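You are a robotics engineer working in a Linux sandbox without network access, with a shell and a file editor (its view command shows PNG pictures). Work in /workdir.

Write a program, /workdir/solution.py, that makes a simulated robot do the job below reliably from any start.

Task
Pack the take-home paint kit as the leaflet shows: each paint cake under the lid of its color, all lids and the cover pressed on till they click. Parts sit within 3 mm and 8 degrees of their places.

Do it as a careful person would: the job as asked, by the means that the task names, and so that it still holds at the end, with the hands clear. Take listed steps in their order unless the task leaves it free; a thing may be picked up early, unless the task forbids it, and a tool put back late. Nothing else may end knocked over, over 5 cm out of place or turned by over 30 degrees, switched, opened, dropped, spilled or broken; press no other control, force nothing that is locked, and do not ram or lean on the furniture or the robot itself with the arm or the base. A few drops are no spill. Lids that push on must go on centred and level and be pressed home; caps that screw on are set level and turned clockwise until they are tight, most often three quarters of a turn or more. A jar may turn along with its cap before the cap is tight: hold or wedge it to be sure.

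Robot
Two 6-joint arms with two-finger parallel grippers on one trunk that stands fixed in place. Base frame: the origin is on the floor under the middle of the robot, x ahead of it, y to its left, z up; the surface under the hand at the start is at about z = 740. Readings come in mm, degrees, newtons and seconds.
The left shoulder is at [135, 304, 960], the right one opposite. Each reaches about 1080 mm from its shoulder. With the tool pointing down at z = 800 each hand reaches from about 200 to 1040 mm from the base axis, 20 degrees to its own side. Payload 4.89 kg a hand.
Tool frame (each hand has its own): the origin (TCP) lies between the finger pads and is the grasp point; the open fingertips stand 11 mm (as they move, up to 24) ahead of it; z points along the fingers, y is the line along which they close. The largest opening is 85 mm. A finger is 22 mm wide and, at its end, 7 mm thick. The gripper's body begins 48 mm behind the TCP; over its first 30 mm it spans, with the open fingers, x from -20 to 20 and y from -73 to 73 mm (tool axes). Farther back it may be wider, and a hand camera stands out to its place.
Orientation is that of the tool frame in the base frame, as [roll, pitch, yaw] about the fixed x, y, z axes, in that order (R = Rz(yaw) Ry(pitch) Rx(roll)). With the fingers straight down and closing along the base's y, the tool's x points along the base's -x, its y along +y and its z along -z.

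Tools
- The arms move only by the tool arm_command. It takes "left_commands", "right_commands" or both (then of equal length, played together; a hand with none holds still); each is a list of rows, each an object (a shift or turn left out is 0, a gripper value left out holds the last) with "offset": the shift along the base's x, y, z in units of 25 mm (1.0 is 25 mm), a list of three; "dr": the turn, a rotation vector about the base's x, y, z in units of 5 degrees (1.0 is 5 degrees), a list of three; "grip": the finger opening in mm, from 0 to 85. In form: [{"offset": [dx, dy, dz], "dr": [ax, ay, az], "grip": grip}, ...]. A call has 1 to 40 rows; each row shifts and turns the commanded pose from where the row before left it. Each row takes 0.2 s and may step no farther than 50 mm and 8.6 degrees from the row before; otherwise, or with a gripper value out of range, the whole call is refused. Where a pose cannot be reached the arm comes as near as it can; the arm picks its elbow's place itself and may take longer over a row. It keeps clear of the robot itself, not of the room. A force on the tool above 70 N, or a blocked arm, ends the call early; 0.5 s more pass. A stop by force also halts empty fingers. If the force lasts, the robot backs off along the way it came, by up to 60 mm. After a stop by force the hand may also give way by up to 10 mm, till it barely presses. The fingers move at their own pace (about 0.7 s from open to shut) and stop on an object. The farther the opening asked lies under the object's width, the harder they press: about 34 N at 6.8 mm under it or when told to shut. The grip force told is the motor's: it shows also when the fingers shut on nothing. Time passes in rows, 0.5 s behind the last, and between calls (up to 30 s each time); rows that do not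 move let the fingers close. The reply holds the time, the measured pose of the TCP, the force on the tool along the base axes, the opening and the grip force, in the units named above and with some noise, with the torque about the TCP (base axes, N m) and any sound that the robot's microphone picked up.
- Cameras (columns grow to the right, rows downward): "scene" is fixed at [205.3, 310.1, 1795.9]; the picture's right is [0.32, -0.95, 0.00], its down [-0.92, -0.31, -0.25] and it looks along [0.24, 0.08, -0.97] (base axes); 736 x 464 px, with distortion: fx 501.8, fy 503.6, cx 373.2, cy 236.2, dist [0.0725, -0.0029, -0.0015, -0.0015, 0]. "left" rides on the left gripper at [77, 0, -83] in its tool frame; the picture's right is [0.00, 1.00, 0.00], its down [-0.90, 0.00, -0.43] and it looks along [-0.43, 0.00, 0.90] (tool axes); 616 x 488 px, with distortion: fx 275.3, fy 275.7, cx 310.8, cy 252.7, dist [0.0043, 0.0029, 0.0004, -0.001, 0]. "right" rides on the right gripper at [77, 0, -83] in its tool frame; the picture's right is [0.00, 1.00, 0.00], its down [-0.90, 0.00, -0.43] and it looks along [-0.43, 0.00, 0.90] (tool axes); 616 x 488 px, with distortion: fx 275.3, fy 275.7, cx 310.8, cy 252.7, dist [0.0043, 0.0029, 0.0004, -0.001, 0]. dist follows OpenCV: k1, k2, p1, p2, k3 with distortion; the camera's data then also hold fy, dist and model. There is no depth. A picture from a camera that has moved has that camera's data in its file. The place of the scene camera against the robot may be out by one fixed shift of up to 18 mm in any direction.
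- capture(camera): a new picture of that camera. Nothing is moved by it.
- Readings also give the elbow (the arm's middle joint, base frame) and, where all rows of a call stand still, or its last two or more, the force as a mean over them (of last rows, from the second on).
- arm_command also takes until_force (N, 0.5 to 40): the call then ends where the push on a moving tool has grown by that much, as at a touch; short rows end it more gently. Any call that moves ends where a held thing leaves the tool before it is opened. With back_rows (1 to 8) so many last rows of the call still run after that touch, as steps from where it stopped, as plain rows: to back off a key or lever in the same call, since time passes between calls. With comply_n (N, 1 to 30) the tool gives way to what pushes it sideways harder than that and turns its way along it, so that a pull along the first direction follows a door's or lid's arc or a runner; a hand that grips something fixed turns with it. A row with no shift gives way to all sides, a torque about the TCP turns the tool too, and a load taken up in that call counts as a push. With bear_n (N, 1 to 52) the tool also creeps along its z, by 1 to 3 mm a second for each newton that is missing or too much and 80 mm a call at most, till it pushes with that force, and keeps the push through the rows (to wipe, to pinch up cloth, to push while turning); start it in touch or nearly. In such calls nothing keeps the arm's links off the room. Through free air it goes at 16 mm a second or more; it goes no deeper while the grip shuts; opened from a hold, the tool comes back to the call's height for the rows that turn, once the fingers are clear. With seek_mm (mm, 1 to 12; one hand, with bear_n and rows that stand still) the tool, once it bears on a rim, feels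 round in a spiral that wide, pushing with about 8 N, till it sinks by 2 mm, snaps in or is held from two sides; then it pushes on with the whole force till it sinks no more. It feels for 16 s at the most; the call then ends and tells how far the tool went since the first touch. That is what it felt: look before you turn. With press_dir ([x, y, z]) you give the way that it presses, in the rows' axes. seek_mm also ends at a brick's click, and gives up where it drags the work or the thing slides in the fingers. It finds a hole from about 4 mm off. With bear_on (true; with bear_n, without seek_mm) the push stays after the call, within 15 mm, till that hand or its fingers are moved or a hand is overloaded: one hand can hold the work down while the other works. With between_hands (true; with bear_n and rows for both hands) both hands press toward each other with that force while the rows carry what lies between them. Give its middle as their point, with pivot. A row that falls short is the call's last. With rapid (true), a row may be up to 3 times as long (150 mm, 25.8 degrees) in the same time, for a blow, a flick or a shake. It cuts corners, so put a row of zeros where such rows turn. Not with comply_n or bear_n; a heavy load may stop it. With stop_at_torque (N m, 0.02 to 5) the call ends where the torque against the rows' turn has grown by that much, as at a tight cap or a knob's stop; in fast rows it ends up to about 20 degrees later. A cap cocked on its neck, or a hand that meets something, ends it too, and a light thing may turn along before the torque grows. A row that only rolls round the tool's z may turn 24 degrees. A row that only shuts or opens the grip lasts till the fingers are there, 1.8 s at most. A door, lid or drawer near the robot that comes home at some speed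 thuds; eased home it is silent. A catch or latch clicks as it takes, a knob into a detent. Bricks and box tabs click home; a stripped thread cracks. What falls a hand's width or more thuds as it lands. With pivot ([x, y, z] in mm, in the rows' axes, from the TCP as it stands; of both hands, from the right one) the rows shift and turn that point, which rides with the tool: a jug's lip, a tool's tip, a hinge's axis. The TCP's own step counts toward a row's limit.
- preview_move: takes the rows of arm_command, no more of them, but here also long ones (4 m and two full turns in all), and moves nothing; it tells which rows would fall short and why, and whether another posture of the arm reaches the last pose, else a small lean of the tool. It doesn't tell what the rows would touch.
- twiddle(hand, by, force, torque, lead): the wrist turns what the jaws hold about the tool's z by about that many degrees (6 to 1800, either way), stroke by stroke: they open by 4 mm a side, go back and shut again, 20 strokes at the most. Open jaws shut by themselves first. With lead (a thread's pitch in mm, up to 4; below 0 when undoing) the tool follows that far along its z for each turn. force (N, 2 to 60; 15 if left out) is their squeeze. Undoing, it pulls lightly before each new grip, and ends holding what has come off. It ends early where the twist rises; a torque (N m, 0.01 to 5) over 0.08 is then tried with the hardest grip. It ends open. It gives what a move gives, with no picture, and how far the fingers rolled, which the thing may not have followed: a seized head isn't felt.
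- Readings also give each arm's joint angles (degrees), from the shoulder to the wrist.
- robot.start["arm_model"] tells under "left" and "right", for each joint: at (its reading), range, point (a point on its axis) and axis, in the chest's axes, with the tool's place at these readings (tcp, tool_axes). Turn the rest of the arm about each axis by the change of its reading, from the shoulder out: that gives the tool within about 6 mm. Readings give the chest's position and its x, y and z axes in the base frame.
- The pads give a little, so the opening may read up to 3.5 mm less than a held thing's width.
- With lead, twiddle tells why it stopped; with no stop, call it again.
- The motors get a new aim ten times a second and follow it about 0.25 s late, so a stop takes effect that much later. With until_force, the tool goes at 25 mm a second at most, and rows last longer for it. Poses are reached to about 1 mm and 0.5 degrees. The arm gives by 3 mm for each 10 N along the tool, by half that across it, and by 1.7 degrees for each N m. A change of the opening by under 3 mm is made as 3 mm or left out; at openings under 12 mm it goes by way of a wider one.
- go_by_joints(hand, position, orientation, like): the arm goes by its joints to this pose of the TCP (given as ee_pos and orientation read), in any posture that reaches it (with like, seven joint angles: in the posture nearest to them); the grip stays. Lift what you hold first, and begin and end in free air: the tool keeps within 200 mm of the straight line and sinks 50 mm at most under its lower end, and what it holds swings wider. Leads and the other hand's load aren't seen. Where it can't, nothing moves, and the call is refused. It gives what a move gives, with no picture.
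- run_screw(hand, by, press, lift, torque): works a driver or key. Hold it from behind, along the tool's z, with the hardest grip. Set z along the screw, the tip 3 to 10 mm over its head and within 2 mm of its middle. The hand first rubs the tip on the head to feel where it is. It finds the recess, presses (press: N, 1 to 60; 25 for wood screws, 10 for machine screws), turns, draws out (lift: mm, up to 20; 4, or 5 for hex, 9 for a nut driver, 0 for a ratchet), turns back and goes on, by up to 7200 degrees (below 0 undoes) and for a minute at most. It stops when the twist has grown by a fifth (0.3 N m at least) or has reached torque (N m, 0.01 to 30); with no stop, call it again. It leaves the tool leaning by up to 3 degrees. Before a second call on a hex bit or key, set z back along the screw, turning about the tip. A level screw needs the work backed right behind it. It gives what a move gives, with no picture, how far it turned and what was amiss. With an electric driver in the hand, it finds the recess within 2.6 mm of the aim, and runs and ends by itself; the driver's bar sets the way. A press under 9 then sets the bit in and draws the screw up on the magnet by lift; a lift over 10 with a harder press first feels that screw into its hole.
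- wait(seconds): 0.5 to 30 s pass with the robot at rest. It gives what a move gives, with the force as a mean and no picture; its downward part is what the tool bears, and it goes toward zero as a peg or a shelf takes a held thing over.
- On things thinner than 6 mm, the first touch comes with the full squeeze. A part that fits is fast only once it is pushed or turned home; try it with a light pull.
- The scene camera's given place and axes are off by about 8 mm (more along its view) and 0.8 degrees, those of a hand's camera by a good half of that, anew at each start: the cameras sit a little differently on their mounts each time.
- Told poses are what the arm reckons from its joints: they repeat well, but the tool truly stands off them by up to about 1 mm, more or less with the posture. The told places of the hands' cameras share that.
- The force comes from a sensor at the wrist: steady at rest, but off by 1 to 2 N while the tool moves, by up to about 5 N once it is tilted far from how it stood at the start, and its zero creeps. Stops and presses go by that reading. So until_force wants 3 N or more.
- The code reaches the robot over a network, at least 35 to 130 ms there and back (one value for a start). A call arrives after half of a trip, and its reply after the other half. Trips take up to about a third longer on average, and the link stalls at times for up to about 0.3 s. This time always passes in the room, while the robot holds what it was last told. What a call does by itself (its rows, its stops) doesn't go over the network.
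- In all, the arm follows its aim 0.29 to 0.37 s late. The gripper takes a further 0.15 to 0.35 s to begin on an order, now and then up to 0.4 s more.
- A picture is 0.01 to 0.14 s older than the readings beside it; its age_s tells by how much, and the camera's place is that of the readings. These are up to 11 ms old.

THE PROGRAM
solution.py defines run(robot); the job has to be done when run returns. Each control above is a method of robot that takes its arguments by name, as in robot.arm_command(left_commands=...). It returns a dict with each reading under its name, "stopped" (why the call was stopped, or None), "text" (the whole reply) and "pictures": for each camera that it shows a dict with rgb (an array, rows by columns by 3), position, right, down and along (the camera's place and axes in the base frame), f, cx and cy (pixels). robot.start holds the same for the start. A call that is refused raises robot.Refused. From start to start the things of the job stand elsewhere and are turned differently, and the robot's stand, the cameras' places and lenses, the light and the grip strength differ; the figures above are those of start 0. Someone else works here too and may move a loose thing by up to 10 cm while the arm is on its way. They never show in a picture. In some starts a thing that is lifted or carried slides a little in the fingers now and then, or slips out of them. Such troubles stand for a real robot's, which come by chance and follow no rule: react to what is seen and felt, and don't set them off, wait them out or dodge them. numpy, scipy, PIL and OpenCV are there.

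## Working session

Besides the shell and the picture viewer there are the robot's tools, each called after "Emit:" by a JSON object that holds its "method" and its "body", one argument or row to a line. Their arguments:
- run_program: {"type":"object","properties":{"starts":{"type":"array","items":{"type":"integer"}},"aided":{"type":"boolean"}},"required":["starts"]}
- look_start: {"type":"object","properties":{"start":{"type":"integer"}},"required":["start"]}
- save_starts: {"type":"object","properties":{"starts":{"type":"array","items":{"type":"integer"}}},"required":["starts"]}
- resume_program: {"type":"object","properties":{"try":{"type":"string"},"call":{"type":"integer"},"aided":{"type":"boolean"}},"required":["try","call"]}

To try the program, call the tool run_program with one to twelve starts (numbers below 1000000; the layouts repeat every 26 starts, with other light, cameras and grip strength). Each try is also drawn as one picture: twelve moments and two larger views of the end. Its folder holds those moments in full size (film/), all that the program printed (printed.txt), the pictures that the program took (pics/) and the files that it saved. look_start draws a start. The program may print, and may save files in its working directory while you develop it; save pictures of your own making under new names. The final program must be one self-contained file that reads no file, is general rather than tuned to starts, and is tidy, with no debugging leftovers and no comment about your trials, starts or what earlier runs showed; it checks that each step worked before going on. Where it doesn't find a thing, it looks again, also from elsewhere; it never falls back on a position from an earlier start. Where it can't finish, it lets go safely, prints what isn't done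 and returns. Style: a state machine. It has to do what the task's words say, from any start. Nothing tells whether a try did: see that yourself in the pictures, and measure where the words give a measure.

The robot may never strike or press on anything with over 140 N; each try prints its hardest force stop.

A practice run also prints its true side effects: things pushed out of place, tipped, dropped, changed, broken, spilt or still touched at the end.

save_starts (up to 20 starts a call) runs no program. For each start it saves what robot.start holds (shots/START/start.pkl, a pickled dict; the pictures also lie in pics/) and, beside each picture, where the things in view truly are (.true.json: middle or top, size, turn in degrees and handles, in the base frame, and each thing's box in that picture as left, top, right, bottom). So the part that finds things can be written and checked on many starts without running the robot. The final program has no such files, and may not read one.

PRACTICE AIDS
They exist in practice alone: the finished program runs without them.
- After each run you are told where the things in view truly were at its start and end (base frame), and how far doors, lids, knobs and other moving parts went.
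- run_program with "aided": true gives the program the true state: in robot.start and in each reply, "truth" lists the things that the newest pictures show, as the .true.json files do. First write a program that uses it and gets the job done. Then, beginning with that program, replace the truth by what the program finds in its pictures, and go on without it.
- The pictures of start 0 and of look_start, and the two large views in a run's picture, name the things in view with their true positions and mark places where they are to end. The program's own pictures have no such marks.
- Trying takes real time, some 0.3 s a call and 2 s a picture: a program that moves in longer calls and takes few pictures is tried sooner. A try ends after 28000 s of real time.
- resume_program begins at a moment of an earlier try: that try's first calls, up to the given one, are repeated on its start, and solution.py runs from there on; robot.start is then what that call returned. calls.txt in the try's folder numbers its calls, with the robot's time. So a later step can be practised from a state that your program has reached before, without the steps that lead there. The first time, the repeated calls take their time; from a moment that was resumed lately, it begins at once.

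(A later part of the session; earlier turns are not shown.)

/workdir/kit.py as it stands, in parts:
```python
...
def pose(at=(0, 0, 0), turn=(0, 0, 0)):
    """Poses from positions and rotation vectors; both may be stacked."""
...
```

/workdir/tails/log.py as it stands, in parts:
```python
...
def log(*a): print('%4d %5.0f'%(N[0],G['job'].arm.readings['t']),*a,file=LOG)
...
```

Emit:
{"method": "run_program", "body": {
  "starts": [0,1,8,12],
  "aided": true
}}

```text
start 0: the program ran to its end; ended at 925 s after 586 calls; force stops 0; side effects: none; picture: runs/012_start0/film.png
truly, at the start (base frame, mm): paint cake middle [583.0, 140.0, 766.0], turned -45.0 degrees; paint cake middle [315.0, 157.0, 760.0], turned 87.0 degrees; paint cake middle [574.0, 316.0, 766.0], turned -107.0 degrees; paint cake middle [674.0, 215.0, 756.0], turned 83.0 degrees; paint cake middle [423.0, 137.0, 766.0], turned -4.0 degrees; paint cake middle [498.0, 261.0, 766.0], turned -9.0 degrees; paint dauber middle [419.0, 86.0, 771.0], turned -19.0 degrees; flower stamp middle [285.0, 240.0, 754.0], turned 161.0 degrees; wooden house middle [370.0, 675.0, 772.0], turned -90.0 degrees; kit brush middle [369.0, 322.0, 759.0], turned -14.0 degrees; paste stick middle [343.0, 799.0, 762.0], turned 89.0 degrees; paint lid middle [335.0, 78.0, 753.0], turned -114.0 degrees; paint lid middle [364.0, 375.0, 757.0], turned 1.0 degrees; paint lid middle [619.0, 435.0, 757.0], turned -86.0 degrees; paint lid middle [396.0, 255.0, 757.0], turned -5.0 degrees; paint lid middle [500.0, 108.0, 757.0], turned -145.0 degrees
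truly, at the end (base frame, mm): paint cake middle [553.0, 582.0, 771.0], turned 19.0 degrees; paint cake middle [553.0, 533.0, 771.0], turned 145.0 degrees; paint cake middle [553.0, 485.0, 771.0], turned -80.0 degrees; paint cake middle [503.0, 582.0, 771.0], turned 93.0 degrees; paint cake middle [503.0, 534.0, 771.0], turned 99.0 degrees; paint cake middle [503.0, 484.0, 771.0], turned 21.0 degrees; paint dauber middle [419.0, 86.0, 771.0], turned -19.0 degrees; flower stamp middle [285.0, 240.0, 754.0], turned 161.0 degrees; wooden house middle [370.0, 675.0, 772.0], turned -90.0 degrees; kit brush middle [369.0, 322.0, 759.0], turned -14.0 degrees; paste stick middle [343.0, 799.0, 762.0], turned 89.0 degrees; paint lid middle [335.0, 78.0, 753.0], turned -115.0 degrees; paint lid middle [364.0, 375.0, 757.0], turned 1.0 degrees; paint lid middle [619.0, 435.0, 757.0], turned -86.0 degrees; paint lid middle [504.0, 583.0, 783.0], turned 125.0 degrees; paint lid middle [503.0, 534.0, 783.0], turned -70.0 degrees
Stopped at the green lid: it did not click. Not done: green lid, yellow lid, orange lid, red lid, house, stamp, dauber, stick, brush, cover.
t 925 real 1457 37 aim yellow cake: it is not where it was; 154 side green cake; 179 side green cake; 240 stuck purple lid; 306 stuck green lid; 323 press green lid: it did not click; 345 stuck green lid; 363 press green lid: it did not click; 393 press green lid: it did not click; 424 press green lid: it did not click; 457 press green lid: it did not click; 490 press green lid: it did not click; 523 press green lid: it did not click; 554 press green lid: it did not click; 584 press green lid: it did not click

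start 1: the program ran to its end; ended at 1200 s after 677 calls; force stops 0; side effects: none; picture: runs/012_start1/film.png
truly, at the start (base frame, mm): paint cake middle [541.0, 243.0, 766.0], turned -10.0 degrees; paint cake middle [600.0, 158.0, 766.0], turned 8.0 degrees; paint cake middle [457.0, 59.0, 759.0], turned -16.0 degrees; paint cake middle [613.0, 79.0, 766.0], turned -70.0 degrees; paint cake middle [489.0, 251.0, 766.0], turned -110.0 degrees; paint cake middle [537.0, 169.0, 766.0], turned -140.0 degrees; paint dauber middle [617.0, 353.0, 771.0], turned -111.0 degrees; flower stamp middle [316.0, 101.0, 763.0], turned -55.0 degrees; wooden house middle [370.0, 675.0, 772.0], turned -90.0 degrees; kit brush middle [325.0, 467.0, 758.0], turned 29.0 degrees; paste stick middle [521.0, 697.0, 762.0], turned 9.0 degrees; paint lid middle [465.0, 329.0, 757.0], turned -52.0 degrees; paint lid middle [389.0, 384.0, 757.0], turned 64.0 degrees; paint lid middle [616.0, 273.0, 757.0], turned 93.0 degrees; paint lid middle [451.0, 123.0, 757.0], turned 134.0 degrees; paint lid middle [391.0, 170.0, 757.0], turned 179.0 degrees
truly, at the end (base frame, mm): paint dauber middle [617.0, 353.0, 771.0], turned -111.0 degrees; flower stamp middle [316.0, 101.0, 763.0], turned -55.0 degrees; wooden house middle [392.0, 675.0, 762.0], turned -91.0 degrees; kit brush middle [325.0, 467.0, 758.0], turned 29.0 degrees; paint lid middle [553.0, 532.0, 783.0], turned 89.0 degrees; paint lid middle [553.0, 483.0, 783.0], turned 90.0 degrees; paint lid middle [503.0, 483.0, 783.0], turned 72.0 degrees; case cover middle [571.0, 866.0, 782.0], turned -19.0 degrees; kit case middle [505.0, 495.0, 761.0], turned -90.0 degrees; paint kit board middle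 [485.0, 495.0, 751.0], turned -90.0 degrees
Stopped at the house: it is no longer where it was. Not done: house, stamp, dauber, stick, brush, cover.
t 1200 real 1704 244 carry yellow lid: the arm was stopped: stopped in row 4 (left hand): the held thing left; 350 carry house: it slipped out of the fingers; 357 find house: it is no longer where it was; 402 find house: it is no longer where it was; 448 find house: it is no longer where it was; 493 find house: it is no longer where it was; 538 find house: it is no longer where it was; 584 find house: it is no longer where it was; 630 find house: it is no longer where it was; 676 find house: it is no longer where it was

start 8: the program ran to its end; ended at 942 s after 614 calls; force stops 0; side effects: none; picture: runs/012_start8/film.png
truly, at the start (base frame, mm): paint cake middle [422.0, 110.0, 759.0], turned -79.0 degrees; paint cake middle [600.0, 259.0, 766.0], turned 86.0 degrees; paint cake middle [423.0, 255.0, 766.0], turned 135.0 degrees; paint cake middle [525.0, 167.0, 766.0], turned 37.0 degrees; paint cake middle [619.0, 474.0, 766.0], turned -48.0 degrees; paint cake middle [527.0, 399.0, 766.0], turned -177.0 degrees; paint dauber middle [575.0, 308.0, 771.0], turned -96.0 degrees; flower stamp middle [340.0, 316.0, 768.0], turned 174.0 degrees; wooden house middle [370.0, 725.0, 772.0], turned -90.0 degrees; kit brush middle [380.0, 333.0, 759.0], turned -90.0 degrees; paste stick middle [377.0, 633.0, 762.0], turned 4.0 degrees; paint lid middle [323.0, 192.0, 753.0], turned 45.0 degrees; paint lid middle [612.0, 183.0, 757.0], turned 75.0 degrees; paint lid middle [349.0, 569.0, 757.0], turned 141.0 degrees; paint lid middle [362.0, 442.0, 757.0], turned -63.0 degrees; paint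 lid middle [329.0, 127.0, 752.0], turned 142.0 degrees
truly, at the end (base frame, mm): paint cake middle [369.0, 521.0, 793.0], turned -125.0 degrees; paint cake middle [362.0, 567.0, 786.0], turned -21.0 degrees; paint cake middle [355.0, 615.0, 786.0], turned -2.0 degrees; paint cake middle [418.0, 528.0, 788.0], turned -169.0 degrees; paint cake middle [409.0, 575.0, 788.0], turned 163.0 degrees; paint cake middle [404.0, 622.0, 780.0], turned -28.0 degrees; paint dauber middle [348.0, 664.0, 792.0], turned 137.0 degrees; flower stamp middle [397.0, 671.0, 783.0], turned 98.0 degrees; wooden house middle [368.0, 704.0, 789.0], turned 8.0 degrees; kit brush middle [561.0, 613.0, 760.0], turned 97.0 degrees; paste stick middle [442.0, 685.0, 772.0], turned 98.0 degrees; paint lid middle [370.0, 530.0, 802.0], turned 179.0 degrees; paint lid middle [363.0, 567.0, 798.0], turned -35.0 degrees; paint lid middle [356.0, 615.0, 798.0], turned -50.0 degrees; paint lid middle [418.0, 537.0, 796.0], turned 155.0 degrees; paint lid middle [403.0, 580.0, 797.0], turned -8.0 degrees
Stopped at the brush: there is no way to take hold of it. Not done: brush, cover.
t 942 real 1529 355 stuck stamp; 365 stuck stamp; 375 stuck stamp; 383 insert stamp: it does not go in; 418 stuck stamp; 452 stuck dauber; 459 stuck dauber; 523 stuck brush; 541 verify brush: it does not sit right; 548 find brush: it is no longer where it was; 571 plan brush: there is no way to take hold of it; 578 plan brush: there is no way to take hold of it; 585 plan brush: there is no way to take hold of it; 592 plan brush: there is no way to take hold of it; 599 plan brush: there is no way to take hold of it; 606 plan brush: there is no way to take hold of it; 613 plan brush: there is no way to take hol

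start 12: the program ran to its end; ended at 774 s after 513 calls; force stops 0; side effects: none; picture: runs/012_start12/film.png
truly, at the start (base frame, mm): paint cake middle [581.0, 192.0, 766.0], turned 39.0 degrees; paint cake middle [336.0, 478.0, 766.0], turned 80.0 degrees; paint cake middle [457.0, 109.0, 759.0], turned 144.0 degrees; paint cake middle [587.0, 137.0, 766.0], turned 7.0 degrees; paint cake middle [369.0, 240.0, 766.0], turned -104.0 degrees; paint cake middle [370.0, 408.0, 766.0], turned 129.0 degrees; paint dauber middle [465.0, 275.0, 771.0], turned 156.0 degrees; flower stamp middle [396.0, 136.0, 768.0], turned -110.0 degrees; wooden house middle [370.0, 725.0, 772.0], turned -90.0 degrees; kit brush middle [360.0, 637.0, 759.0], turned 47.0 degrees; paste stick middle [376.0, 906.0, 762.0], turned 123.0 degrees; paint lid middle [336.0, 162.0, 757.0], turned 170.0 degrees; paint lid middle [518.0, 354.0, 757.0], turned -123.0 degrees; paint lid middle [452.0, 370.0, 757.0], turned -90.0 degrees; paint lid middle [401.0, 303.0, 757.0], turned -148.0 degrees; paint lid middle [476.0, 210.0, 757.0], turned -67.0 degrees
truly, at the end (base frame, mm): paint cake middle [552.0, 631.0, 771.0], turned 114.0 degrees; paint cake middle [502.0, 631.0, 771.0], turned 70.0 degrees; paint cake middle [502.0, 581.0, 771.0], turned -49.0 degrees; paint cake middle [502.0, 533.0, 771.0], turned 134.0 degrees; paint dauber middle [552.0, 483.0, 776.0], turned -163.0 degrees; flower stamp middle [502.0, 483.0, 773.0], turned -1.0 degrees; wooden house middle [526.0, 447.0, 777.0], turned 180.0 degrees; kit brush middle [456.0, 588.0, 764.0], turned -90.0 degrees; paste stick middle [455.0, 476.0, 768.0], turned -90.0 degrees; paint lid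 middle [552.0, 631.0, 783.0], turned -125.0 degrees; paint lid middle [552.0, 581.0, 783.0], turned -90.0 degrees; paint lid middle [552.0, 533.0, 783.0], turned -54.0 degrees; paint lid middle [502.0, 631.0, 783.0], turned 171.0 degrees; paint lid middle [502.0, 581.0, 783.0], turned -18.0 degrees; paint lid middle [502.0, 533.0, 783.0], turned 163.0 degrees; case cover middle [505.0, 544.0, 791.0], turned -90.0 degrees
The paint kit is packed.
t 774 real 1222 335 stuck house; 365 stuck stamp; 396 stuck dauber; 488 stuck cover
```

View /workdir/runs/012_start12/film.png

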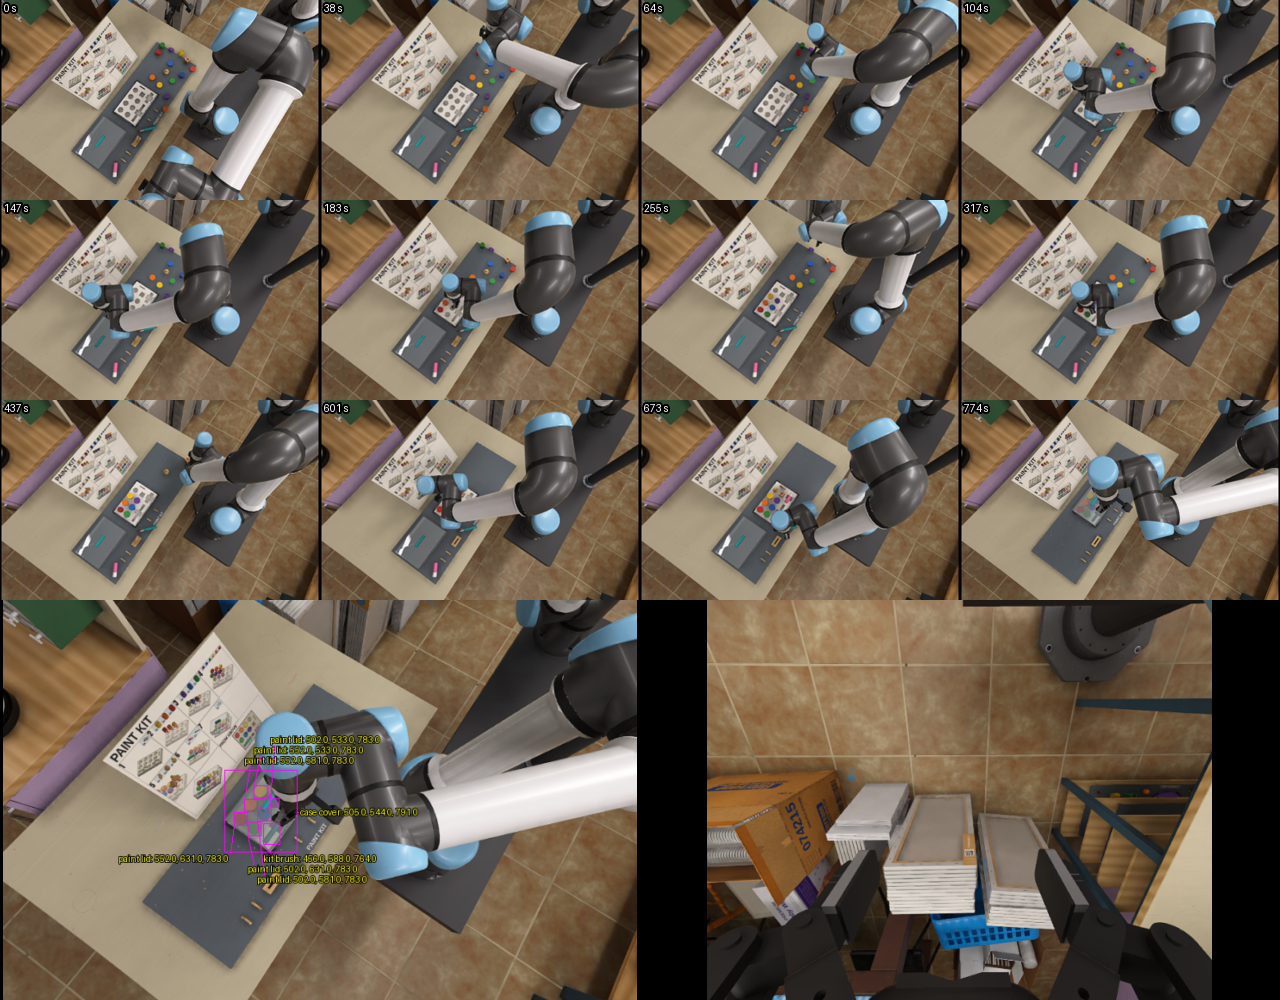

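```bash
cd /workdir; cut -c1-200 runs/012_start12/log.txt | grep -v "locate" | sed -n '1,22p'; echo ...;  cut -c1-260 runs/012_start12/log.txt | grep -v "locate" | awk '$1>=185 && $1<=225 || $1>=320'
```

```text
  19    34 calibrate yellow cake -> SURVEY left [504.9 545.4 769. ] -0.2 [ 3.1  1.2 13.2  0.4 -0.1 -0.2]
  35    56 survey yellow cake -> CHOOSE 
  41    71 find yellow cake -> PLAN at [455.8 109.9 758.5] tilt 28 TRUE d=[-1.2  0.9 -0.5] tilt 29
  41    71 plan yellow cake -> AIM l 4.9 w32 tilt 28/0 inc 0 open 18/9 el 108/122
  43    78      aim 0.76 [-0.2  0.3 -0.3 -0.   0.3  0.2]
  43    78 aim yellow cake -> GRASP at [455.6 110.2 758.3] tilt 28 TRUE d=[-1.4  1.2 -0.7] tilt 29
  50    88 grasp yellow cake -> CARRY opening 31.6
  52    92      fit yellow cake 0.58 [ 0.5  1.6  0.6  0.2 -0.6  0. ] LOOSE 0.69 [ 0.   1.3  1.5 -0.1 -2.2  0. ]
  52    92      tray 292 [ 0.1  0.3  0.1 -0.1  0.   0. ]
  58    98         {'until_force': 5} stopped in row 12 (left hand): the force on the tool changed by as much as was asked; the commanded pose now lies on the row's lin  z 797.9 F [-0.5, 0.0, 0.8] 
  58   101 insert yellow cake -> RELEASE rest [-0.  -0.3  0.7  0.1 -0.1 -0.2]
  61   104      fit yellow cake 0.72 [ 0.2 -0.4 -0.2  0.2 -0.  -0. ]
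  61   104 verify yellow cake -> CHOOSE at [551.8 533.5 770.2] tilt 0 TRUE d=[-1.2  0.5 -0.8] tilt 0
  61   104 plan orange cake -> AIM l 4.5 w32 tilt 7/7 inc 0 open 18/9 el 151/114
  63   107      aim 0.75 [-0.8 -0.4  0.  -0.   0.  -0.4]
  63   107 aim orange cake -> GRASP at [336.2 478.4 765. ] tilt 0 TRUE d=[ 0.2  0.4 -1. ] tilt 0
  70   116 grasp orange cake -> CARRY opening 31.6
  72   118      fit orange cake 0.66 [ 0.4  1.1  0.6  0.6 -2.   0. ] LOOSE 0.74 [-0.3  1.1  1.7  0.6 -1.2  0.1]
  72   118      tray 239 [ 0.6  0.3 -0.1 -0.1 -0.   0.1]
  78   124         {'until_force': 5} stopped in row 11 (left hand): the force on the tool changed by as much as was asked; the commanded pose now lies on the row's lin  z 796.8 F [0.1, 0.1, 1.1] 
  78   127 insert orange cake -> RELEASE rest [ 0.5  0.  -1.1 -0.3 -0.1 -0.1]
  81   130      fit orange cake 0.76 [ 0.  -0.1 -0.2  0.9  0.6  0. ]
...
 186   282         {'until_force': 4} stopped in row 7 (left hand): the force on the tool changed by as much as was asked; the commanded pose now lies on the row's line  z 814.3 F [-0.6, 0.6, 0.3] 
 187   284         {'bear_n': 21.0} None snap z 812.3 F [-3.3, -0.9, 19.7] 
 188   287 press purple lid -> CHOOSE 
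 188   287 plan blue lid -> AIM l 5.4 w37 tilt 0/0 inc 0 open 18/9 el 129/128
 190   289      aim 0.81 [ 0.6  0.  -0.   0.  -0.   0.4]
 190   289 aim blue lid -> GRASP at [475.9 210.2 756. ] tilt 0 TRUE d=[-0.1  0.2 -1. ] tilt 0
 197   299 grasp blue lid -> CARRY opening 36.8
 199   301      fit blue lid 0.71 [-0.5  1.2 -0.1  0.   0.5 -0.1]
 199   301      tray 135 [-0.6  0.1  0.  -0.  -0.1  0.1]
 205   307         {'until_force': 5} stopped in row 8 (left hand): the force on the tool changed by as much as was asked; the commanded pose now lies on the row's line  z 804.6 F [-0.8, 0.2, 0.5] 
 205   310 insert blue lid -> RELEASE rest [ 0.6  0.2  1.  -0.1  0.1 -0.3]
 208   313      fit blue lid 0.76 [ 0.8 -0.   0.1  0.2 -0.1 -0. ]
 208   313 verify blue lid -> PRESS at [501.4 582.3 782.5] tilt 0 TRUE d=[-0.6  0.3 -1.5] tilt 0
 211   315         {'until_force': 4} stopped in row 7 (left hand): the force on the tool changed by as much as was asked; the commanded pose now lies on the row's line  z 812.9 F [-0.4, 0.3, 1.5] 
 212   317         {'bear_n': 21.0} None snap z 811.5 F [-4.6, -1.4, 18.9] 
 213   320 press blue lid -> CHOOSE 
 219   336 find green lid -> PLAN at [400.2 303.3 756. ] tilt 0 TRUE d=[-0.8  0.3 -1. ] tilt 0
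 219   336 plan green lid -> AIM l 5.6 w37 tilt 0/0 inc 0 open 18/9 el 146/124
 221   339      aim 0.81 [ 0.4 -0.1 -0.   0.   0.   0.2]
 221   339 aim green lid -> GRASP at [400.7 303.2 756. ] tilt 0 TRUE d=[-0.3  0.2 -1. ] tilt 0
 320   472 find house -> PLAN at [370.2 725.7 771. ] tilt 0 TRUE d=[ 0.2  0.7 -1. ] tilt 0
 320   472 plan house -> AIM l 3.2 w6 tilt 0/0 inc 0 open 18/9 el 133/128
 322   476      aim 0.00 [0. 0. 0. 0. 0. 0.]
 322   476 aim house -> GRASP at [370.2 725.7 771. ] tilt 0 TRUE d=[ 0.2  0.7 -1. ] tilt 0
 326   482 grasp house -> CARRY opening 6.0
 328   485      fit house 0.58 [0.7 0.7 0.2 0.3 0.8 0.4] LOOSE 0.69 [-0.3  0.6  2.6  0.1  1.2  0.3]
 328   485      tray 118 [ 0.  -0.4 -0.2 -0.  -0.   0.1]
 334   491         {'until_force': 5} stopped in row 6 (left hand): the force on the tool changed by as much as was asked; the commanded pose now lies on the row's line  z 809.1 F [-0.5, -0.2, 0.6] 
 335   494 insert house -> CARRY rest [ 0.2  0.1 55.7 -0.2  0.3 -0.4]
 337   495      fit house 0.61 [ 0.1  0.6  0.  -0.   0.2  0. ]
 337   495      tray 121 [-0.1 -0.1 -0.1 -0.   0.   0. ]
 343   501         {'until_force': 5} stopped in row 6 (left hand): the force on the tool changed by as much as was asked; the commanded pose now lies on the row's line  z 808.8 F [-0.1, 0.3, -0.2] 
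 344   502         {'bear_n': 10, 'seek_mm': 3} stopped in row 3 (left hand): it sank and bears again, or is held from two sides; the commanded pose is now the measured one  z 795.5 F [-1.1, -0.1, 0.9] t: 506.0
left_ee_pos: [527.1, 446.2, 795.5]
left_orientation: [179.8, 1.1, 179.6]
left_wrist_force: [-1.1, -0.1, 0.9]
left_mean force: [-0.53, -0.29, 5.26]
left_ft_torque: [0.01, -0.18, 0.01]
left_opening: 6.0
left_gripper_force: 30.4
left_joint angles: [-20.0, 17.8, 0.0, 129.2, 148.1, 89.8, -20.4]
 344   506 insert house -> RELEASE rest [ 1.  -0.  -2.7  0.2  0.2 -0.4]
 347   509      fit house 0.76 [-0.5 -0.4 -0.3  0.3  0.2  0.1]
 347   509 verify house -> CHOOSE at [526.5 447.6 775.9] tilt 0 TRUE d=[ 0.5  0.6 -1.1] tilt 0
 347   509 plan stamp -> AIM l 3.5 w28 tilt 0/0 inc 0 open 18/9 el 133/131
 349   512      aim 0.77 [ 0.2 -0.1  0.  -0.  -0.  -1.2]
 349   512 aim stamp -> GRASP at [395.4 136.3 767. ] tilt 0 TRUE d=[-0.6  0.3 -1. ] tilt 0
 356   521 grasp stamp -> CARRY opening 28.1
 358   526      fit stamp 0.44 [-1.  -0.3 -0.4  0.1  1.2 -0.1] LOOSE 0.51 [-2.7 -0.3  0.9 -0.  -0.7  0. ]
 358   526      tray 154 [-0.3 -0.3 -0.1 -0.1 -0.  -0.1]
 364   532         {'until_force': 5} stopped in row 6 (left hand): the force on the tool changed by as much as was asked; the commanded pose now lies on the row's line  z 810.0 F [-0.3, -0.1, -0.4] 
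 365   535 insert stamp -> CARRY rest [-0.8 -0.  56.6  0.2  0.1 -0.1]
 367   536      fit stamp 0.50 [-0.1  0.3  0.  -0.  -0.1  0. ]
 367   536      tray 153 [-0.7 -0.3 -0.5 -0.2  0.  -0.1]
 373   542         {'until_force': 5} stopped in row 11 (left hand): the force on the tool changed by as much as was asked; the commanded pose now lies on the row's lin  z 797.3 F [0.1, 0.0, 0.0] 
 373   545 insert stamp -> RELEASE rest [ 0.2  0.7 -0.5  0.1 -0.1 -0.2]
 376   547      fit stamp 0.78 [ 0.3 -0.6 -0.1 -0.   0.5 -0.5]
 376   547 verify stamp -> CHOOSE at [501.  484.4 771.8] tilt 0 TRUE d=[-1.   1.4 -1.2] tilt 0
 382   562 find dauber -> PLAN at [464.4 275.5 770.5] tilt 0 TRUE d=[-0.6  0.5 -0.5] tilt 0
 382   562 plan dauber -> AIM l 3.8 w14 tilt 0/0 inc 0 open 18/9 el 134/123
 384   566      aim 0.56 [-0.2 -0.3  0.  -0.   0.   0.2]
 384   566 aim dauber -> GRASP at [464.2 275.2 770.5] tilt 0 TRUE d=[-0.8  0.2 -0.5] tilt 0
 388   571 grasp dauber -> CARRY opening 14.4
 390   574      fit dauber 0.47 [-0.   1.6 -0.1 -0.2 -0.9  0. ] LOOSE 0.60 [ 1.4  1.9 -2.4  0.3 -3.  -0. ]
 390   574      tray 125 [-0.6 -0.3 -0.1 -0.1 -0.  -0.1]
 395   579         {'until_force': 5} stopped in row 3 (left hand): the force on the tool changed by as much as was asked; the commanded pose now lies on the row's line  z 815.6 F [-0.5, -0.2, 0.0] 
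 396   582 insert dauber -> CARRY rest [-0.  -0.  59.9  0.  -0.   0.2]
 398   583      fit dauber 0.61 [-0.1  0.1 -0.   0.1 -0.1 -0.1]
 398   583      tray 122 [-0.3 -0.3 -0.1 -0.  -0.  -0.1]
 404   589         {'until_force': 5} stopped in row 3 (left hand): the force on the tool changed by as much as was asked; the commanded pose now lies on the row's line  z 815.4 F [-0.6, 0.0, -0.1] 
 405   590         {'bear_n': 10, 'seek_mm': 3} stopped in row 3 (left hand): it sank and bears again, or is held from two sides; the commanded pose is now the measured one  z 802.8 F [-0.2, 0.3, 0.8] t: 593.2
left_ee_pos: [553.7, 484.1, 802.8]
left_orientation: [179.7, -2.8, -135.6]
left_wrist_force: [-0.2, 0.3, 0.8]
left_mean force: [-1.85, -0.66, 5.1]
left_ft_torque: [-0.03, -0.06, 0.03]
left_opening: 14.4
left_gripper_force: 31.9
left_joint angles: [-23.4, 20.5, 0.0, 121.5, 139.3, 89.3, 21.0]
 405   593 insert dauber -> RELEASE rest [-0.4 -0.7  2.6  0.1 -0.3 -0.3]
 408   596      fit dauber 0.36 [-0.3 -0.8  0.4  0.1 -0.2 -0.1] LOOSE 0.52 [-1.5 -1.8  4.3 -2.   2.2  0.9]
 414   608      fit dauber 0.31 [ 0.2 -0.3 -1.2  1.1  0.1  0. ]
 414   608 verify dauber -> CHOOSE at [551.5 484.4 775.5] tilt 0 TRUE d=[-0.5  0.4 -0.5] tilt 0
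 420   620 find stick -> PLAN at [376.3 906.7 761.5] tilt 90 TRUE d=[ 0.3  0.7 -1.5] tilt 0
 420   620 plan stick -> AIM l 8.4 w21 tilt 0/0 inc 0 open 18/4 el 110/139
 422   623      aim 0.81 [ 0.3 -0.3 -0.  -0.  -0.   0.1]
 422   623 aim stick -> GRASP at [376.6 906.4 761.5] tilt 90 TRUE d=[ 0.6  0.4 -1.5] tilt 0
 429   632 grasp stick -> CARRY opening 20.8
 431   639      fit stick 0.69 [ 1.7 -0.9  0.9  0.1  0.8  0.1]
 431   639      tray 60 [-0.2 -0.2 -0.  -0.  -0.3  0.1]
 434   645 insert stick -> RELEASE rest [ 0.2  0.  -0.3 -0.   0.1 -0.1]
 437   648      fit stick 0.58 [0.4 0.3 0.1 0.3 0.  0.9]
 437   648 verify stick -> CHOOSE at [454.8 477.4 766.3] tilt 89 TRUE d=[-1.2  0.4 -0.7] tilt 0
 443   669 find brush -> PLAN at [360.1 637.5 758.5] tilt 90 TRUE d=[ 0.1  0.5 -0.5] tilt 0
 443   669 plan brush -> AIM l 7.5 w15 tilt 0/0 inc 0 open 18/9 el 144/134
 445   672      aim 0.71 [ 0.3  0.3 -0.  -0.   0.   0.3]
 445   672 aim brush -> GRASP at [360.3 637.8 758.5] tilt 90 TRUE d=[ 0.3  0.8 -0.5] tilt 0
 451   680 grasp brush -> CARRY opening 14.8
 453   684      fit brush 0.46 [ 1.  -0.9  0.5 -0.  -0.4  0.1]
 453   684      tray 48 [-0.9  0.6  0.5  0.2  0.1  0.3]
 459   690         {'until_force': 5} stopped in row 9 (left hand): the force on the tool changed by as much as was asked; the commanded pose now lies on the row's line  z 791.5 F [-0.5, -0.1, -0.5] 
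 459   693 insert brush -> RELEASE rest [ 0.5 -0.   2.6  0.5 -0.1 -0.1]
 462   695      fit brush 0.54 [ 1.   0.4 -0.2  0.4 -0.   0.5]
 462   695 verify brush -> CHOOSE at [454.2 588.8 764.2] tilt 90 TRUE d=[-0.8  0.8  0.2] tilt 0
 468   703      fit purple lid 0.85 [ 1.1  0.7 -1.1  0.3  0.6  0. ]
 468   703      fit blue lid 0.84 [ 0.8  0.3 -0.7  0.1  0.   0.1]
 468   703      fit green lid 0.78 [ 0.6  0.7 -0.2  0.6 -0.1  0.1]
 468   703      fit yellow lid 0.75 [ 0.5  0.9 -0.5  0.7 -0.7  0.1]
 468   703      fit orange lid 0.77 [ 0.8  0.3 -0.3 -0.6 -0.3  0.1]
 468   703      fit red lid 0.72 [ 0.3  0.2 -0.2 -0.3 -0.2  0.1]
 468   703      fit house 0.72 [-0.5  0.4 -0.4  0.1  0.1 -0.6]
 468   703      fit stamp 0.77 [ 0.8  0.1  0.   0.7  1.1 -0.2]
 468   703      fit dauber 0.31 [-1.1  0.8  0.2 -0.6 -0.2  0.1]
 468   703      fit stick 0.58 [ 0.4  0.6 -0.   1.  -0.   1. ]
 468   703      fit brush 0.58 [ 0.7 -0.4  0.7 -0.1  0.1  0.4]
 468   703 inspect cover -> CHOOSE 
 474   714 find cover -> PLAN at [524.6 830.  808. ] tilt 0 
 474   714 plan cover -> AIM l 3.2 w14 tilt 0/0 inc 0 open 18/9 el 101/127
 476   718      aim 0.53 [ 0.6  0.2 -0.   0.   0.   0.1]
 476   718 aim cover -> GRASP at [525.2 830.2 808. ] tilt 0 
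 483   727 grasp cover -> CARRY opening 13.9
 485   729      fit cover 0.39 [ 0.1  0.5 -0.   0.  -1.2 -0.9] LOOSE 0.65 [-0.7  0.5  3.1  0.2 -8.1 -0.9]
 485   729      tray 87 [-0.2  0.2 -0.2 -0.1 -0.   0.1]
 487   730         {'until_force': 6} stopped in row 4 (left hand): the force on the tool changed by as much as was asked; the commanded pose now lies on the row's line  z 869.4 F [-0.1, 0.3, -2.5] 
 488   733 insert cover -> CARRY rest [ 0.3 -0.1 80.1  0.2 -0.  -0.2]
 490   734      fit cover 0.56 [-0.1  0.2 -0.2  0.2 -1.8 -0.1] LOOSE 0.65 [ 0.2  0.3  0.2  0.  -4.4 -0.2]
 490   734      tray 93 [-0.1  0.2 -0.2 -0.1 -0.   0.2]
 496   740         {'until_force': 5} stopped in row 5 (left hand): the force on the tool changed by as much as was asked; the commanded pose now lies on the row's line  z 846.3 F [0.0, -0.2, -1.8] 
 497   742         {'bear_n': 10, 'seek_mm': 3} stopped in row 3 (left hand): it sank and bears again, or is held from two sides; the commanded pose is now the measured one  z 832.8 F [-0.1, 0.2, 0.5] t: 746.9
left_ee_pos: [505.3, 548.4, 832.8]
left_orientation: [179.8, -13.1, -90.2]
left_wrist_force: [-0.1, 0.2, 0.5]
left_mean force: [0.32, -0.44, 3.92]
left_ft_torque: [-0.03, 0.0, -0.03]
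left_opening: 13.9
left_gripper_force: 31.6
left_joint angles: [-38.4, 13.7, 0.0, 124.0, 129.3, 80.0, 50.6]
 497   747 insert cover -> RELEASE rest [-0.7 -0.4 -2.6 -0.4  0.1  0.5]
 500   750      fit cover 0.51 [ 0.  -0.1 -0.2  0.2 -0.1 -0.3] LOOSE 0.63 [-0.1 -0.1 -2.6 11.3  0.9 -0.1]
 506   760      fit cover 0.43 [-0.7 -0.6  1.   1.1 -0.4  0.5] LOOSE 0.52 [-0.1 -1.   1.6  2.3 -1.9  0.2]
 506   760 verify cover -> PRESS at [504.9 545.4 814. ] tilt 0 
 509   763         {'until_force': 4} stopped in row 6 (left hand): the force on the tool changed by as much as was asked; the commanded pose now lies on the row's line  z 850.4 F [-0.6, 0.2, 0.1] 
 510   764         {'bear_n': 35.0} None snap z 849.0 F [-6.4, -4.7, 30.8] 
 511   767 press cover -> CHOOSE 
```

```bash
cd /workdir && cat > lg.sh <<'E'
#!/bin/bash
# lg.sh run from to
grep -E "^ *[0-9]+ +[0-9]+ " runs/$1/log.txt | awk -v a=$2 -v b=$3 '$1>=a && $1<=b' | sed -E "s/stopped in row [0-9]+ \((left|right) hand\): //; s/the force on the tool changed by as much as was asked[^z]* z /touch z /; s/; the commanded pose[^z]* z / z /; s/'until_force'/uf/; s/ +/ /g; s/\[ /[/g; s/ \]/]/g; s/ t: .*//" | cut -c1-170
E
chmod +x lg.sh; ./lg.sh 012_start8 340 548 | grep -v -E "locate|aim|plan|grasp"; echo; ./lg.sh 012_start0 230 365 | grep -v -E "locate|aim 0|plan|grasp"
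```

```text
 348 483 fit stamp 0.49 [-0.7 0.9 -0.7 0.2 2.2 -0.1]
 348 483 tray 151 [-0. 0. 0.2 0. -0. -0.]
 354 488 {uf: 5} touch z 809.3 F [-0.2, 0.4, 1.2] 
 355 491 insert stamp -> CARRY rest [0.4 -0.1 58.1 0.1 0. -0.]
 357 492 fit stamp 0.52 [-0. 0. -0.3 0.1 0.1 -0.1]
 357 492 tray 154 [-0.1 0.2 -0.2 0. 0. 0.]
 363 498 {uf: 5} touch z 809.2 F [-0.4, -0.2, 0.6] 
 364 499 {'bear_n': 10, 'seek_mm': 3} None z 808.6 F [-1.7, 0.0, 8.4]
 365 518 insert stamp -> CARRY rest [-1.5 -1.7 56. 1.8 0.4 2.2]
 367 518 fit stamp 0.50 [0.3 -0.1 -0.1 0. -0.3 -0.]
 367 518 tray 155 [-0.6 -1.1 -0.1 -0. 0. -0.]
 373 524 {uf: 5} touch z 809.0 F [-0.6, 0.2, 0.9] 
 374 526 {'bear_n': 10, 'seek_mm': 3} None z 809.1 F [-6.6, -4.0, 9.8]
 375 537 insert stamp -> CARRY rest [1.7 10.2 56.1 0.6 -1. 0.]
 377 538 fit stamp 0.52 [-0.3 0.2 -0.3 0. -0.2 0.1]
 377 538 tray 151 [-0.6 0.2 -0.2 -0.1 0. 0.]
 381 542 {uf: 5} touch z 809.0 F [0.0, 1.1, 0.7] 
 382 543 {'bear_n': 10, 'seek_mm': 3} None z 809.0 F [1.3, -0.7, 8.0]
 383 562 !! insert stamp Setback('it does not go in')
 384 563 recover stamp -> PUT_BACK 
 384 563 put_back stamp -> CARRY 
 386 566 fit stamp 0.52 [1.9 -0.1 0.5 -0.3 -0. 0.1]
 392 572 {uf: 5} touch z 793.6 F [0.1, -0.2, 0.7] 
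 392 574 insert stamp -> RELEASE rest [-0.4 -0.9 2.9 0. -0. 0.]
 400 586 find stamp -> PLAN at [597.2 150.4 766.6] tilt 0 TRUE d=[-0.8 2.4 -1.4] tilt 0
 411 604 fit stamp 0.45 [-1.7 0.5 -0.4 -0.2 -1. 0.1] LOOSE 0.56 [-3.3 0.4 1.7 -0.1 -0.8 0.]
 411 604 tray 153 [0.6 -1.3 -0.3 -0. 0. 0.1]
 417 609 {uf: 5} touch z 809.5 F [0.0, 0.4, 0.4] 
 418 612 insert stamp -> CARRY rest [0.1 0.2 56.5 -0.3 0.3 0.1]
 420 613 fit stamp 0.56 [-0.5 -0.1 -0.1 -0. 0.1 -0.]
 420 613 tray 151 [0.6 -1.1 -0.2 -0. 0. 0.1]
 426 619 {uf: 5} touch z 809.5 F [0.0, 0.9, 0.6] 
 427 620 {'bear_n': 10, 'seek_mm': 3} it sank and bears again, or is held from two sides z 796.6 F [-0.8, 0.5, 1.2]
 427 625 insert stamp -> RELEASE rest [0.6 1. -1.1 0.9 0.2 0.3]
 430 628 fit stamp 0.74 [0.1 -0.2 0.1 -0.3 -0.1 -0.3]
 430 628 verify stamp -> CHOOSE at [501.9 485. 771.5] tilt 0 TRUE d=[-1.1 2. -1.5] tilt 0
 436 639 find dauber -> PLAN at [574.4 309.6 770.1] tilt 0 TRUE d=[-0.6 2.6 -0.9] tilt 0
 445 655 fit dauber 0.50 [-0.5 1.1 -0.2 -0.2 -0.8 0.] LOOSE 0.64 [1.2 1.3 -3.1 0.2 -3.4 -0.]
 445 655 tray 163 [0.9 -1.5 -0.1 0.1 0. 0.]
 451 661 {uf: 5} touch z 815.0 F [-1.0, 0.4, 0.8] 
 452 663 insert dauber -> CARRY rest [0.3 0. 61.7 0.2 -0.3 0.3]
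 454 664 fit dauber 0.67 [-0.2 0.6 -0. 0.3 -0.3 -0.]
 454 664 tray 161 [0.6 -1.1 -0.2 0.1 -0. 0.]
 457 667 {uf: 5} touch z 814.2 F [-0.6, 0.8, 0.5] 
 458 668 {'bear_n': 10, 'seek_mm': 3} it sank and bears again, or is held from two sides z 802.1 F [-1.3, 0.3, 1.7]
 459 672 insert dauber -> CARRY rest [-0.7 -0.7 48.7 0.1 0.1 0.1]
 461 673 fit dauber 0.66 [-0.3 -0.3 -0.1 -0. -0.2 0.]
 461 673 tray 165 [0.9 -0.9 -0.1 0.1 -0. 0.]
 467 679 {uf: 5} touch z 814.8 F [-1.1, 0.3, 0.6] 
 468 680 {'bear_n': 10, 'seek_mm': 3} it sank and bears again, or is held from two sides z 801.8 F [-0.7, 0.3, 1.7]
 468 684 insert dauber -> RELEASE rest [-1.1 -0.4 3.5 0.1 -0.3 -0.2]
 471 687 fit dauber 0.28 [-0.6 -0.5 0.1 0.3 0.1 0.] LOOSE 0.52 [-2.8 -2.2 5.7 -2.1 2.2 1.1]
 477 698 fit dauber 0.34 [0.9 0.3 -1.1 -1.9 0.1 -0.2]
 477 698 verify dauber -> CHOOSE at [551. 486.2 775.1] tilt 0 TRUE d=[-2. 2.2 -0.9] tilt 0
 483 710 find stick -> PLAN at [375.9 634.4 761.2] tilt 89 TRUE d=[-1.1 2.4 -1.8] tilt 1
 493 728 fit stick 0.68 [-0. -0.5 0.4 0.1 1. 0.2] LOOSE 0.77 [-0.9 -0.6 1.8 0.1 -0.5 0.1]
 493 728 tray 62 [0.5 -0.5 -0.1 -0. -0. -0.]
 499 736 insert stick -> RELEASE rest [-0.2 0.1 -0.1 -0.1 -0.2 -0.2]
 502 739 fit stick 0.53 [-0.4 0.9 -0.2 0.5 0.1 -0.8]
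 502 739 verify stick -> CHOOSE at [454.9 478.5 766.1] tilt 89 TRUE d=[-1.1 1.5 -0.9] tilt 0
 508 748 find brush -> PLAN at [379.7 334.4 758.] tilt 89 TRUE d=[-0.3 2.4 -2.] tilt 2
 516 759 fit brush 0.44 [0.2 0.7 -0.2 0. 0.1 -0.6] LOOSE 0.63 [2.4 1. -3.5 -0. 2.1 -0.5]
 516 759 tray 37 [-0.9 -0.7 2. -0. -0. 0.]
 522 765 {uf: 5} touch z 794.0 F [-1.2, 0.0, 1.1] 
 523 768 insert brush -> CARRY rest [0.1 0.1 53.3 -0.4 -0.1 -0.1]
 525 769 fit brush 0.63 [0. 0. 0.1 -0. 0.4 0.]
 525 769 tray 36 [-0.8 -0.4 1.9 -0. -0. 0.]
 531 775 {uf: 5} touch z 793.9 F [0.3, -0.1, 0.7] 
 532 777 {'bear_n': 10, 'seek_mm': 3} it sank and bears again, or is held from two sides z 782.8 F [-0.4, -0.1, 1.0]
 532 782 insert brush -> RELEASE rest [1.8 -0.9 -2.7 -0.7 0. 0.1]
 535 785 fit brush 0.08 [0.3 0. 0. 0.1 -0. 0.8]
 541 798 fit brush 0.00 [0. 0. 0. 0. 0. 0.]
 541 798 !! verify brush Setback('it does not sit right')
 542 799 recover brush -> FIND 
 548 812 !! find brush Setback('it is no longer where it was')

 234 387 fit purple lid 0.32 [-1.1 1.7 -0.4 -0.5 -0.6 0.2] LOOSE 0.44 [-2.7 -0.6 0.9 -1.1 0.6 0.5]
 234 387 tray 147 [0.1 -0.1 -0.4 0. -0. 0.2]
 239 393 {uf: 5} touch z 805.5 F [-1.4, -0.4, -0.1] 
 240 396 insert purple lid -> CARRY rest [-0.3 -0.7 51.3 0. 0.1 0.2]
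 242 397 fit purple lid 0.51 [-0.1 0.5 -0. -1.2 -0.4 0.5]
 242 397 tray 150 [-0.1 -0.1 0.1 -0. -0. 0.2]
 248 403 {uf: 5} touch z 805.2 F [-1.0, -0.6, 0.2] 
 249 405 {'bear_n': 10, 'seek_mm': 3} it sank and bears again, or is held from two sides z 797.4 F [-2.6, -1.2, 3.2]
 249 412 insert purple lid -> RELEASE rest [2.5 -1.3 -2.3 -0.2 0.8 0.]
 252 414 fit purple lid 0.73 [0.8 1. -0.1 0.5 0.1 0.]
 252 414 verify purple lid -> PRESS at [503.3 483.3 783.3] tilt 0 TRUE d=[-115.7 48.3 26.3] tilt 0
 255 418 {uf: 4} touch z 814.6 F [-0.7, -0.3, 0.9] 
 256 420 {'bear_n': 21.0} None snap z 812.6 F [-4.9, -3.0, 19.2] 
 257 422 press purple lid -> CHOOSE 
 259 426 aim blue lid -> GRASP at [501.3 107.8 756.7] tilt 0 TRUE d=[1.3 -0.2 -0.3] tilt 0
 268 438 fit blue lid 0.79 [0.3 -0.9 0.2 0.1 0.8 -0.1]
 268 438 tray 148 [-0.5 1.2 -0.1 -0. 0.1 0.1]
 274 444 {uf: 5} touch z 803.8 F [-0.3, -0.7, 1.3] 
 274 447 insert blue lid -> RELEASE rest [-0.2 0.1 0.8 -0. -0. -0.1]
 277 450 fit blue lid 0.74 [0.3 0.2 0.1 0.2 0.3 0.1]
 277 450 verify blue lid -> PRESS at [502.9 533.5 783.1] tilt 0 TRUE d=[0.9 0.5 -0.9] tilt 0
 280 452 {uf: 4} touch z 813.3 F [-0.4, -0.7, 1.2] 
 281 454 {'bear_n': 21.0} None snap z 811.6 F [-1.6, -0.9, 18.4] 
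 282 457 press blue lid -> CHOOSE 
 288 471 find green lid -> PLAN at [397.4 255.2 756.7] tilt 0 TRUE d=[1.4 0.2 -0.3] tilt 0
 290 473 aim green lid -> GRASP at [397.4 255.2 756.7] tilt 0 TRUE d=[1.4 0.2 -0.3] tilt 0
 299 485 fit green lid 0.80 [0.6 -0.6 0.2 -0. -0. -0.]
 299 485 tray 105 [-0.6 1.1 0.1 0. 0.1 0.1]
 305 491 {uf: 5} touch z 809.1 F [-0.5, -0.6, 0.0] 
 306 495 insert green lid -> CARRY rest [0.3 0.2 50.2 0.2 -0.1 -0.1]
 308 496 fit green lid 0.79 [-0.5 0.2 0. -0.1 1.4 -0.]
 308 496 tray 105 [-0.4 1.3 0. 0. 0.2 0.1]
 314 502 {uf: 5} touch z 803.5 F [-0.4, -1.0, 1.1] 
 314 504 insert green lid -> RELEASE rest [-0.1 0.1 -0.7 -0.1 -0.2 -0.1]
 317 507 fit green lid 0.74 [0. -0.3 -0.3 0.1 0.4 0.]
 317 507 verify green lid -> PRESS at [503.1 582.3 783.3] tilt 0 TRUE d=[1.1 0.3 0.3] tilt 0
 320 510 {uf: 4} touch z 811.9 F [0.0, -0.6, 1.0] 
 321 512 {'bear_n': 21.0} None z 811.5 F [-4.0, -3.4, 20.6] 
 322 513 {'bear_n': 30} None z 811.3 F [-6.1, -4.7, 30.9] 
 323 516 !! press green lid Setback('it did not click')
 324 517 recover green lid -> FIND 
 330 527 find green lid -> PLAN at [503.6 582. 782.4] tilt 4 TRUE d=[1.6 0. -0.6] tilt 0
 332 532 aim green lid -> GRASP at [503.5 582.1 782.4] tilt 4 TRUE d=[1.5 0.1 -0.6] tilt 0
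 338 542 fit green lid 0.68 [-0.6 0.1 0.1 0.5 2.3 -0.] LOOSE 0.77 [-1.4 0.1 1. 0.7 1.9 -0.]
 338 542 tray 162 [-0.6 1. -0.2 0.2 0. 0.]
 344 548 {uf: 5} touch z 803.4 F [-0.2, -0.6, 0.1] 
 345 552 insert green lid -> CARRY rest [0. 0.1 50.5 -0.2 -0.2 0.1]
 347 553 fit green lid 0.73 [0.3 -0. -0.1 0.3 -2.3 -0.1]
 347 553 tray 126 [-0.6 0.8 -0.1 0.1 -0. 0.]
 353 560 {uf: 5} touch z 804.0 F [-0.2, -0.6, 0.9] 
 354 562 {'bear_n': 10, 'seek_mm': 3} it sank and bears again, or is held from two sides z 796.5 F [-1.9, -0.7, 1.3]
 354 570 insert green lid -> RELEASE rest [3.1 -0.6 -2.1 0.3 0.5 0.]
 357 573 fit green lid 0.68 [1.4 1.2 0. 0.6 -0.2 -0.1]
 357 573 verify green lid -> PRESS at [502.9 581.8 783.3] tilt 0 TRUE d=[-1.1 -0.2 0.3] tilt 0
 360 575 {uf: 4} touch z 811.9 F [0.2, -0.7, 0.8] 
 361 578 {'bear_n': 21.0} None z 811.3 F [-3.3, -2.7, 20.1] 
 362 579 {'bear_n': 30} None z 811.1 F [-5.8, -1.8, 28.5] 
 363 581 !! press green lid Setback('it did not click')
 364 583 recover green lid -> FIND 
```

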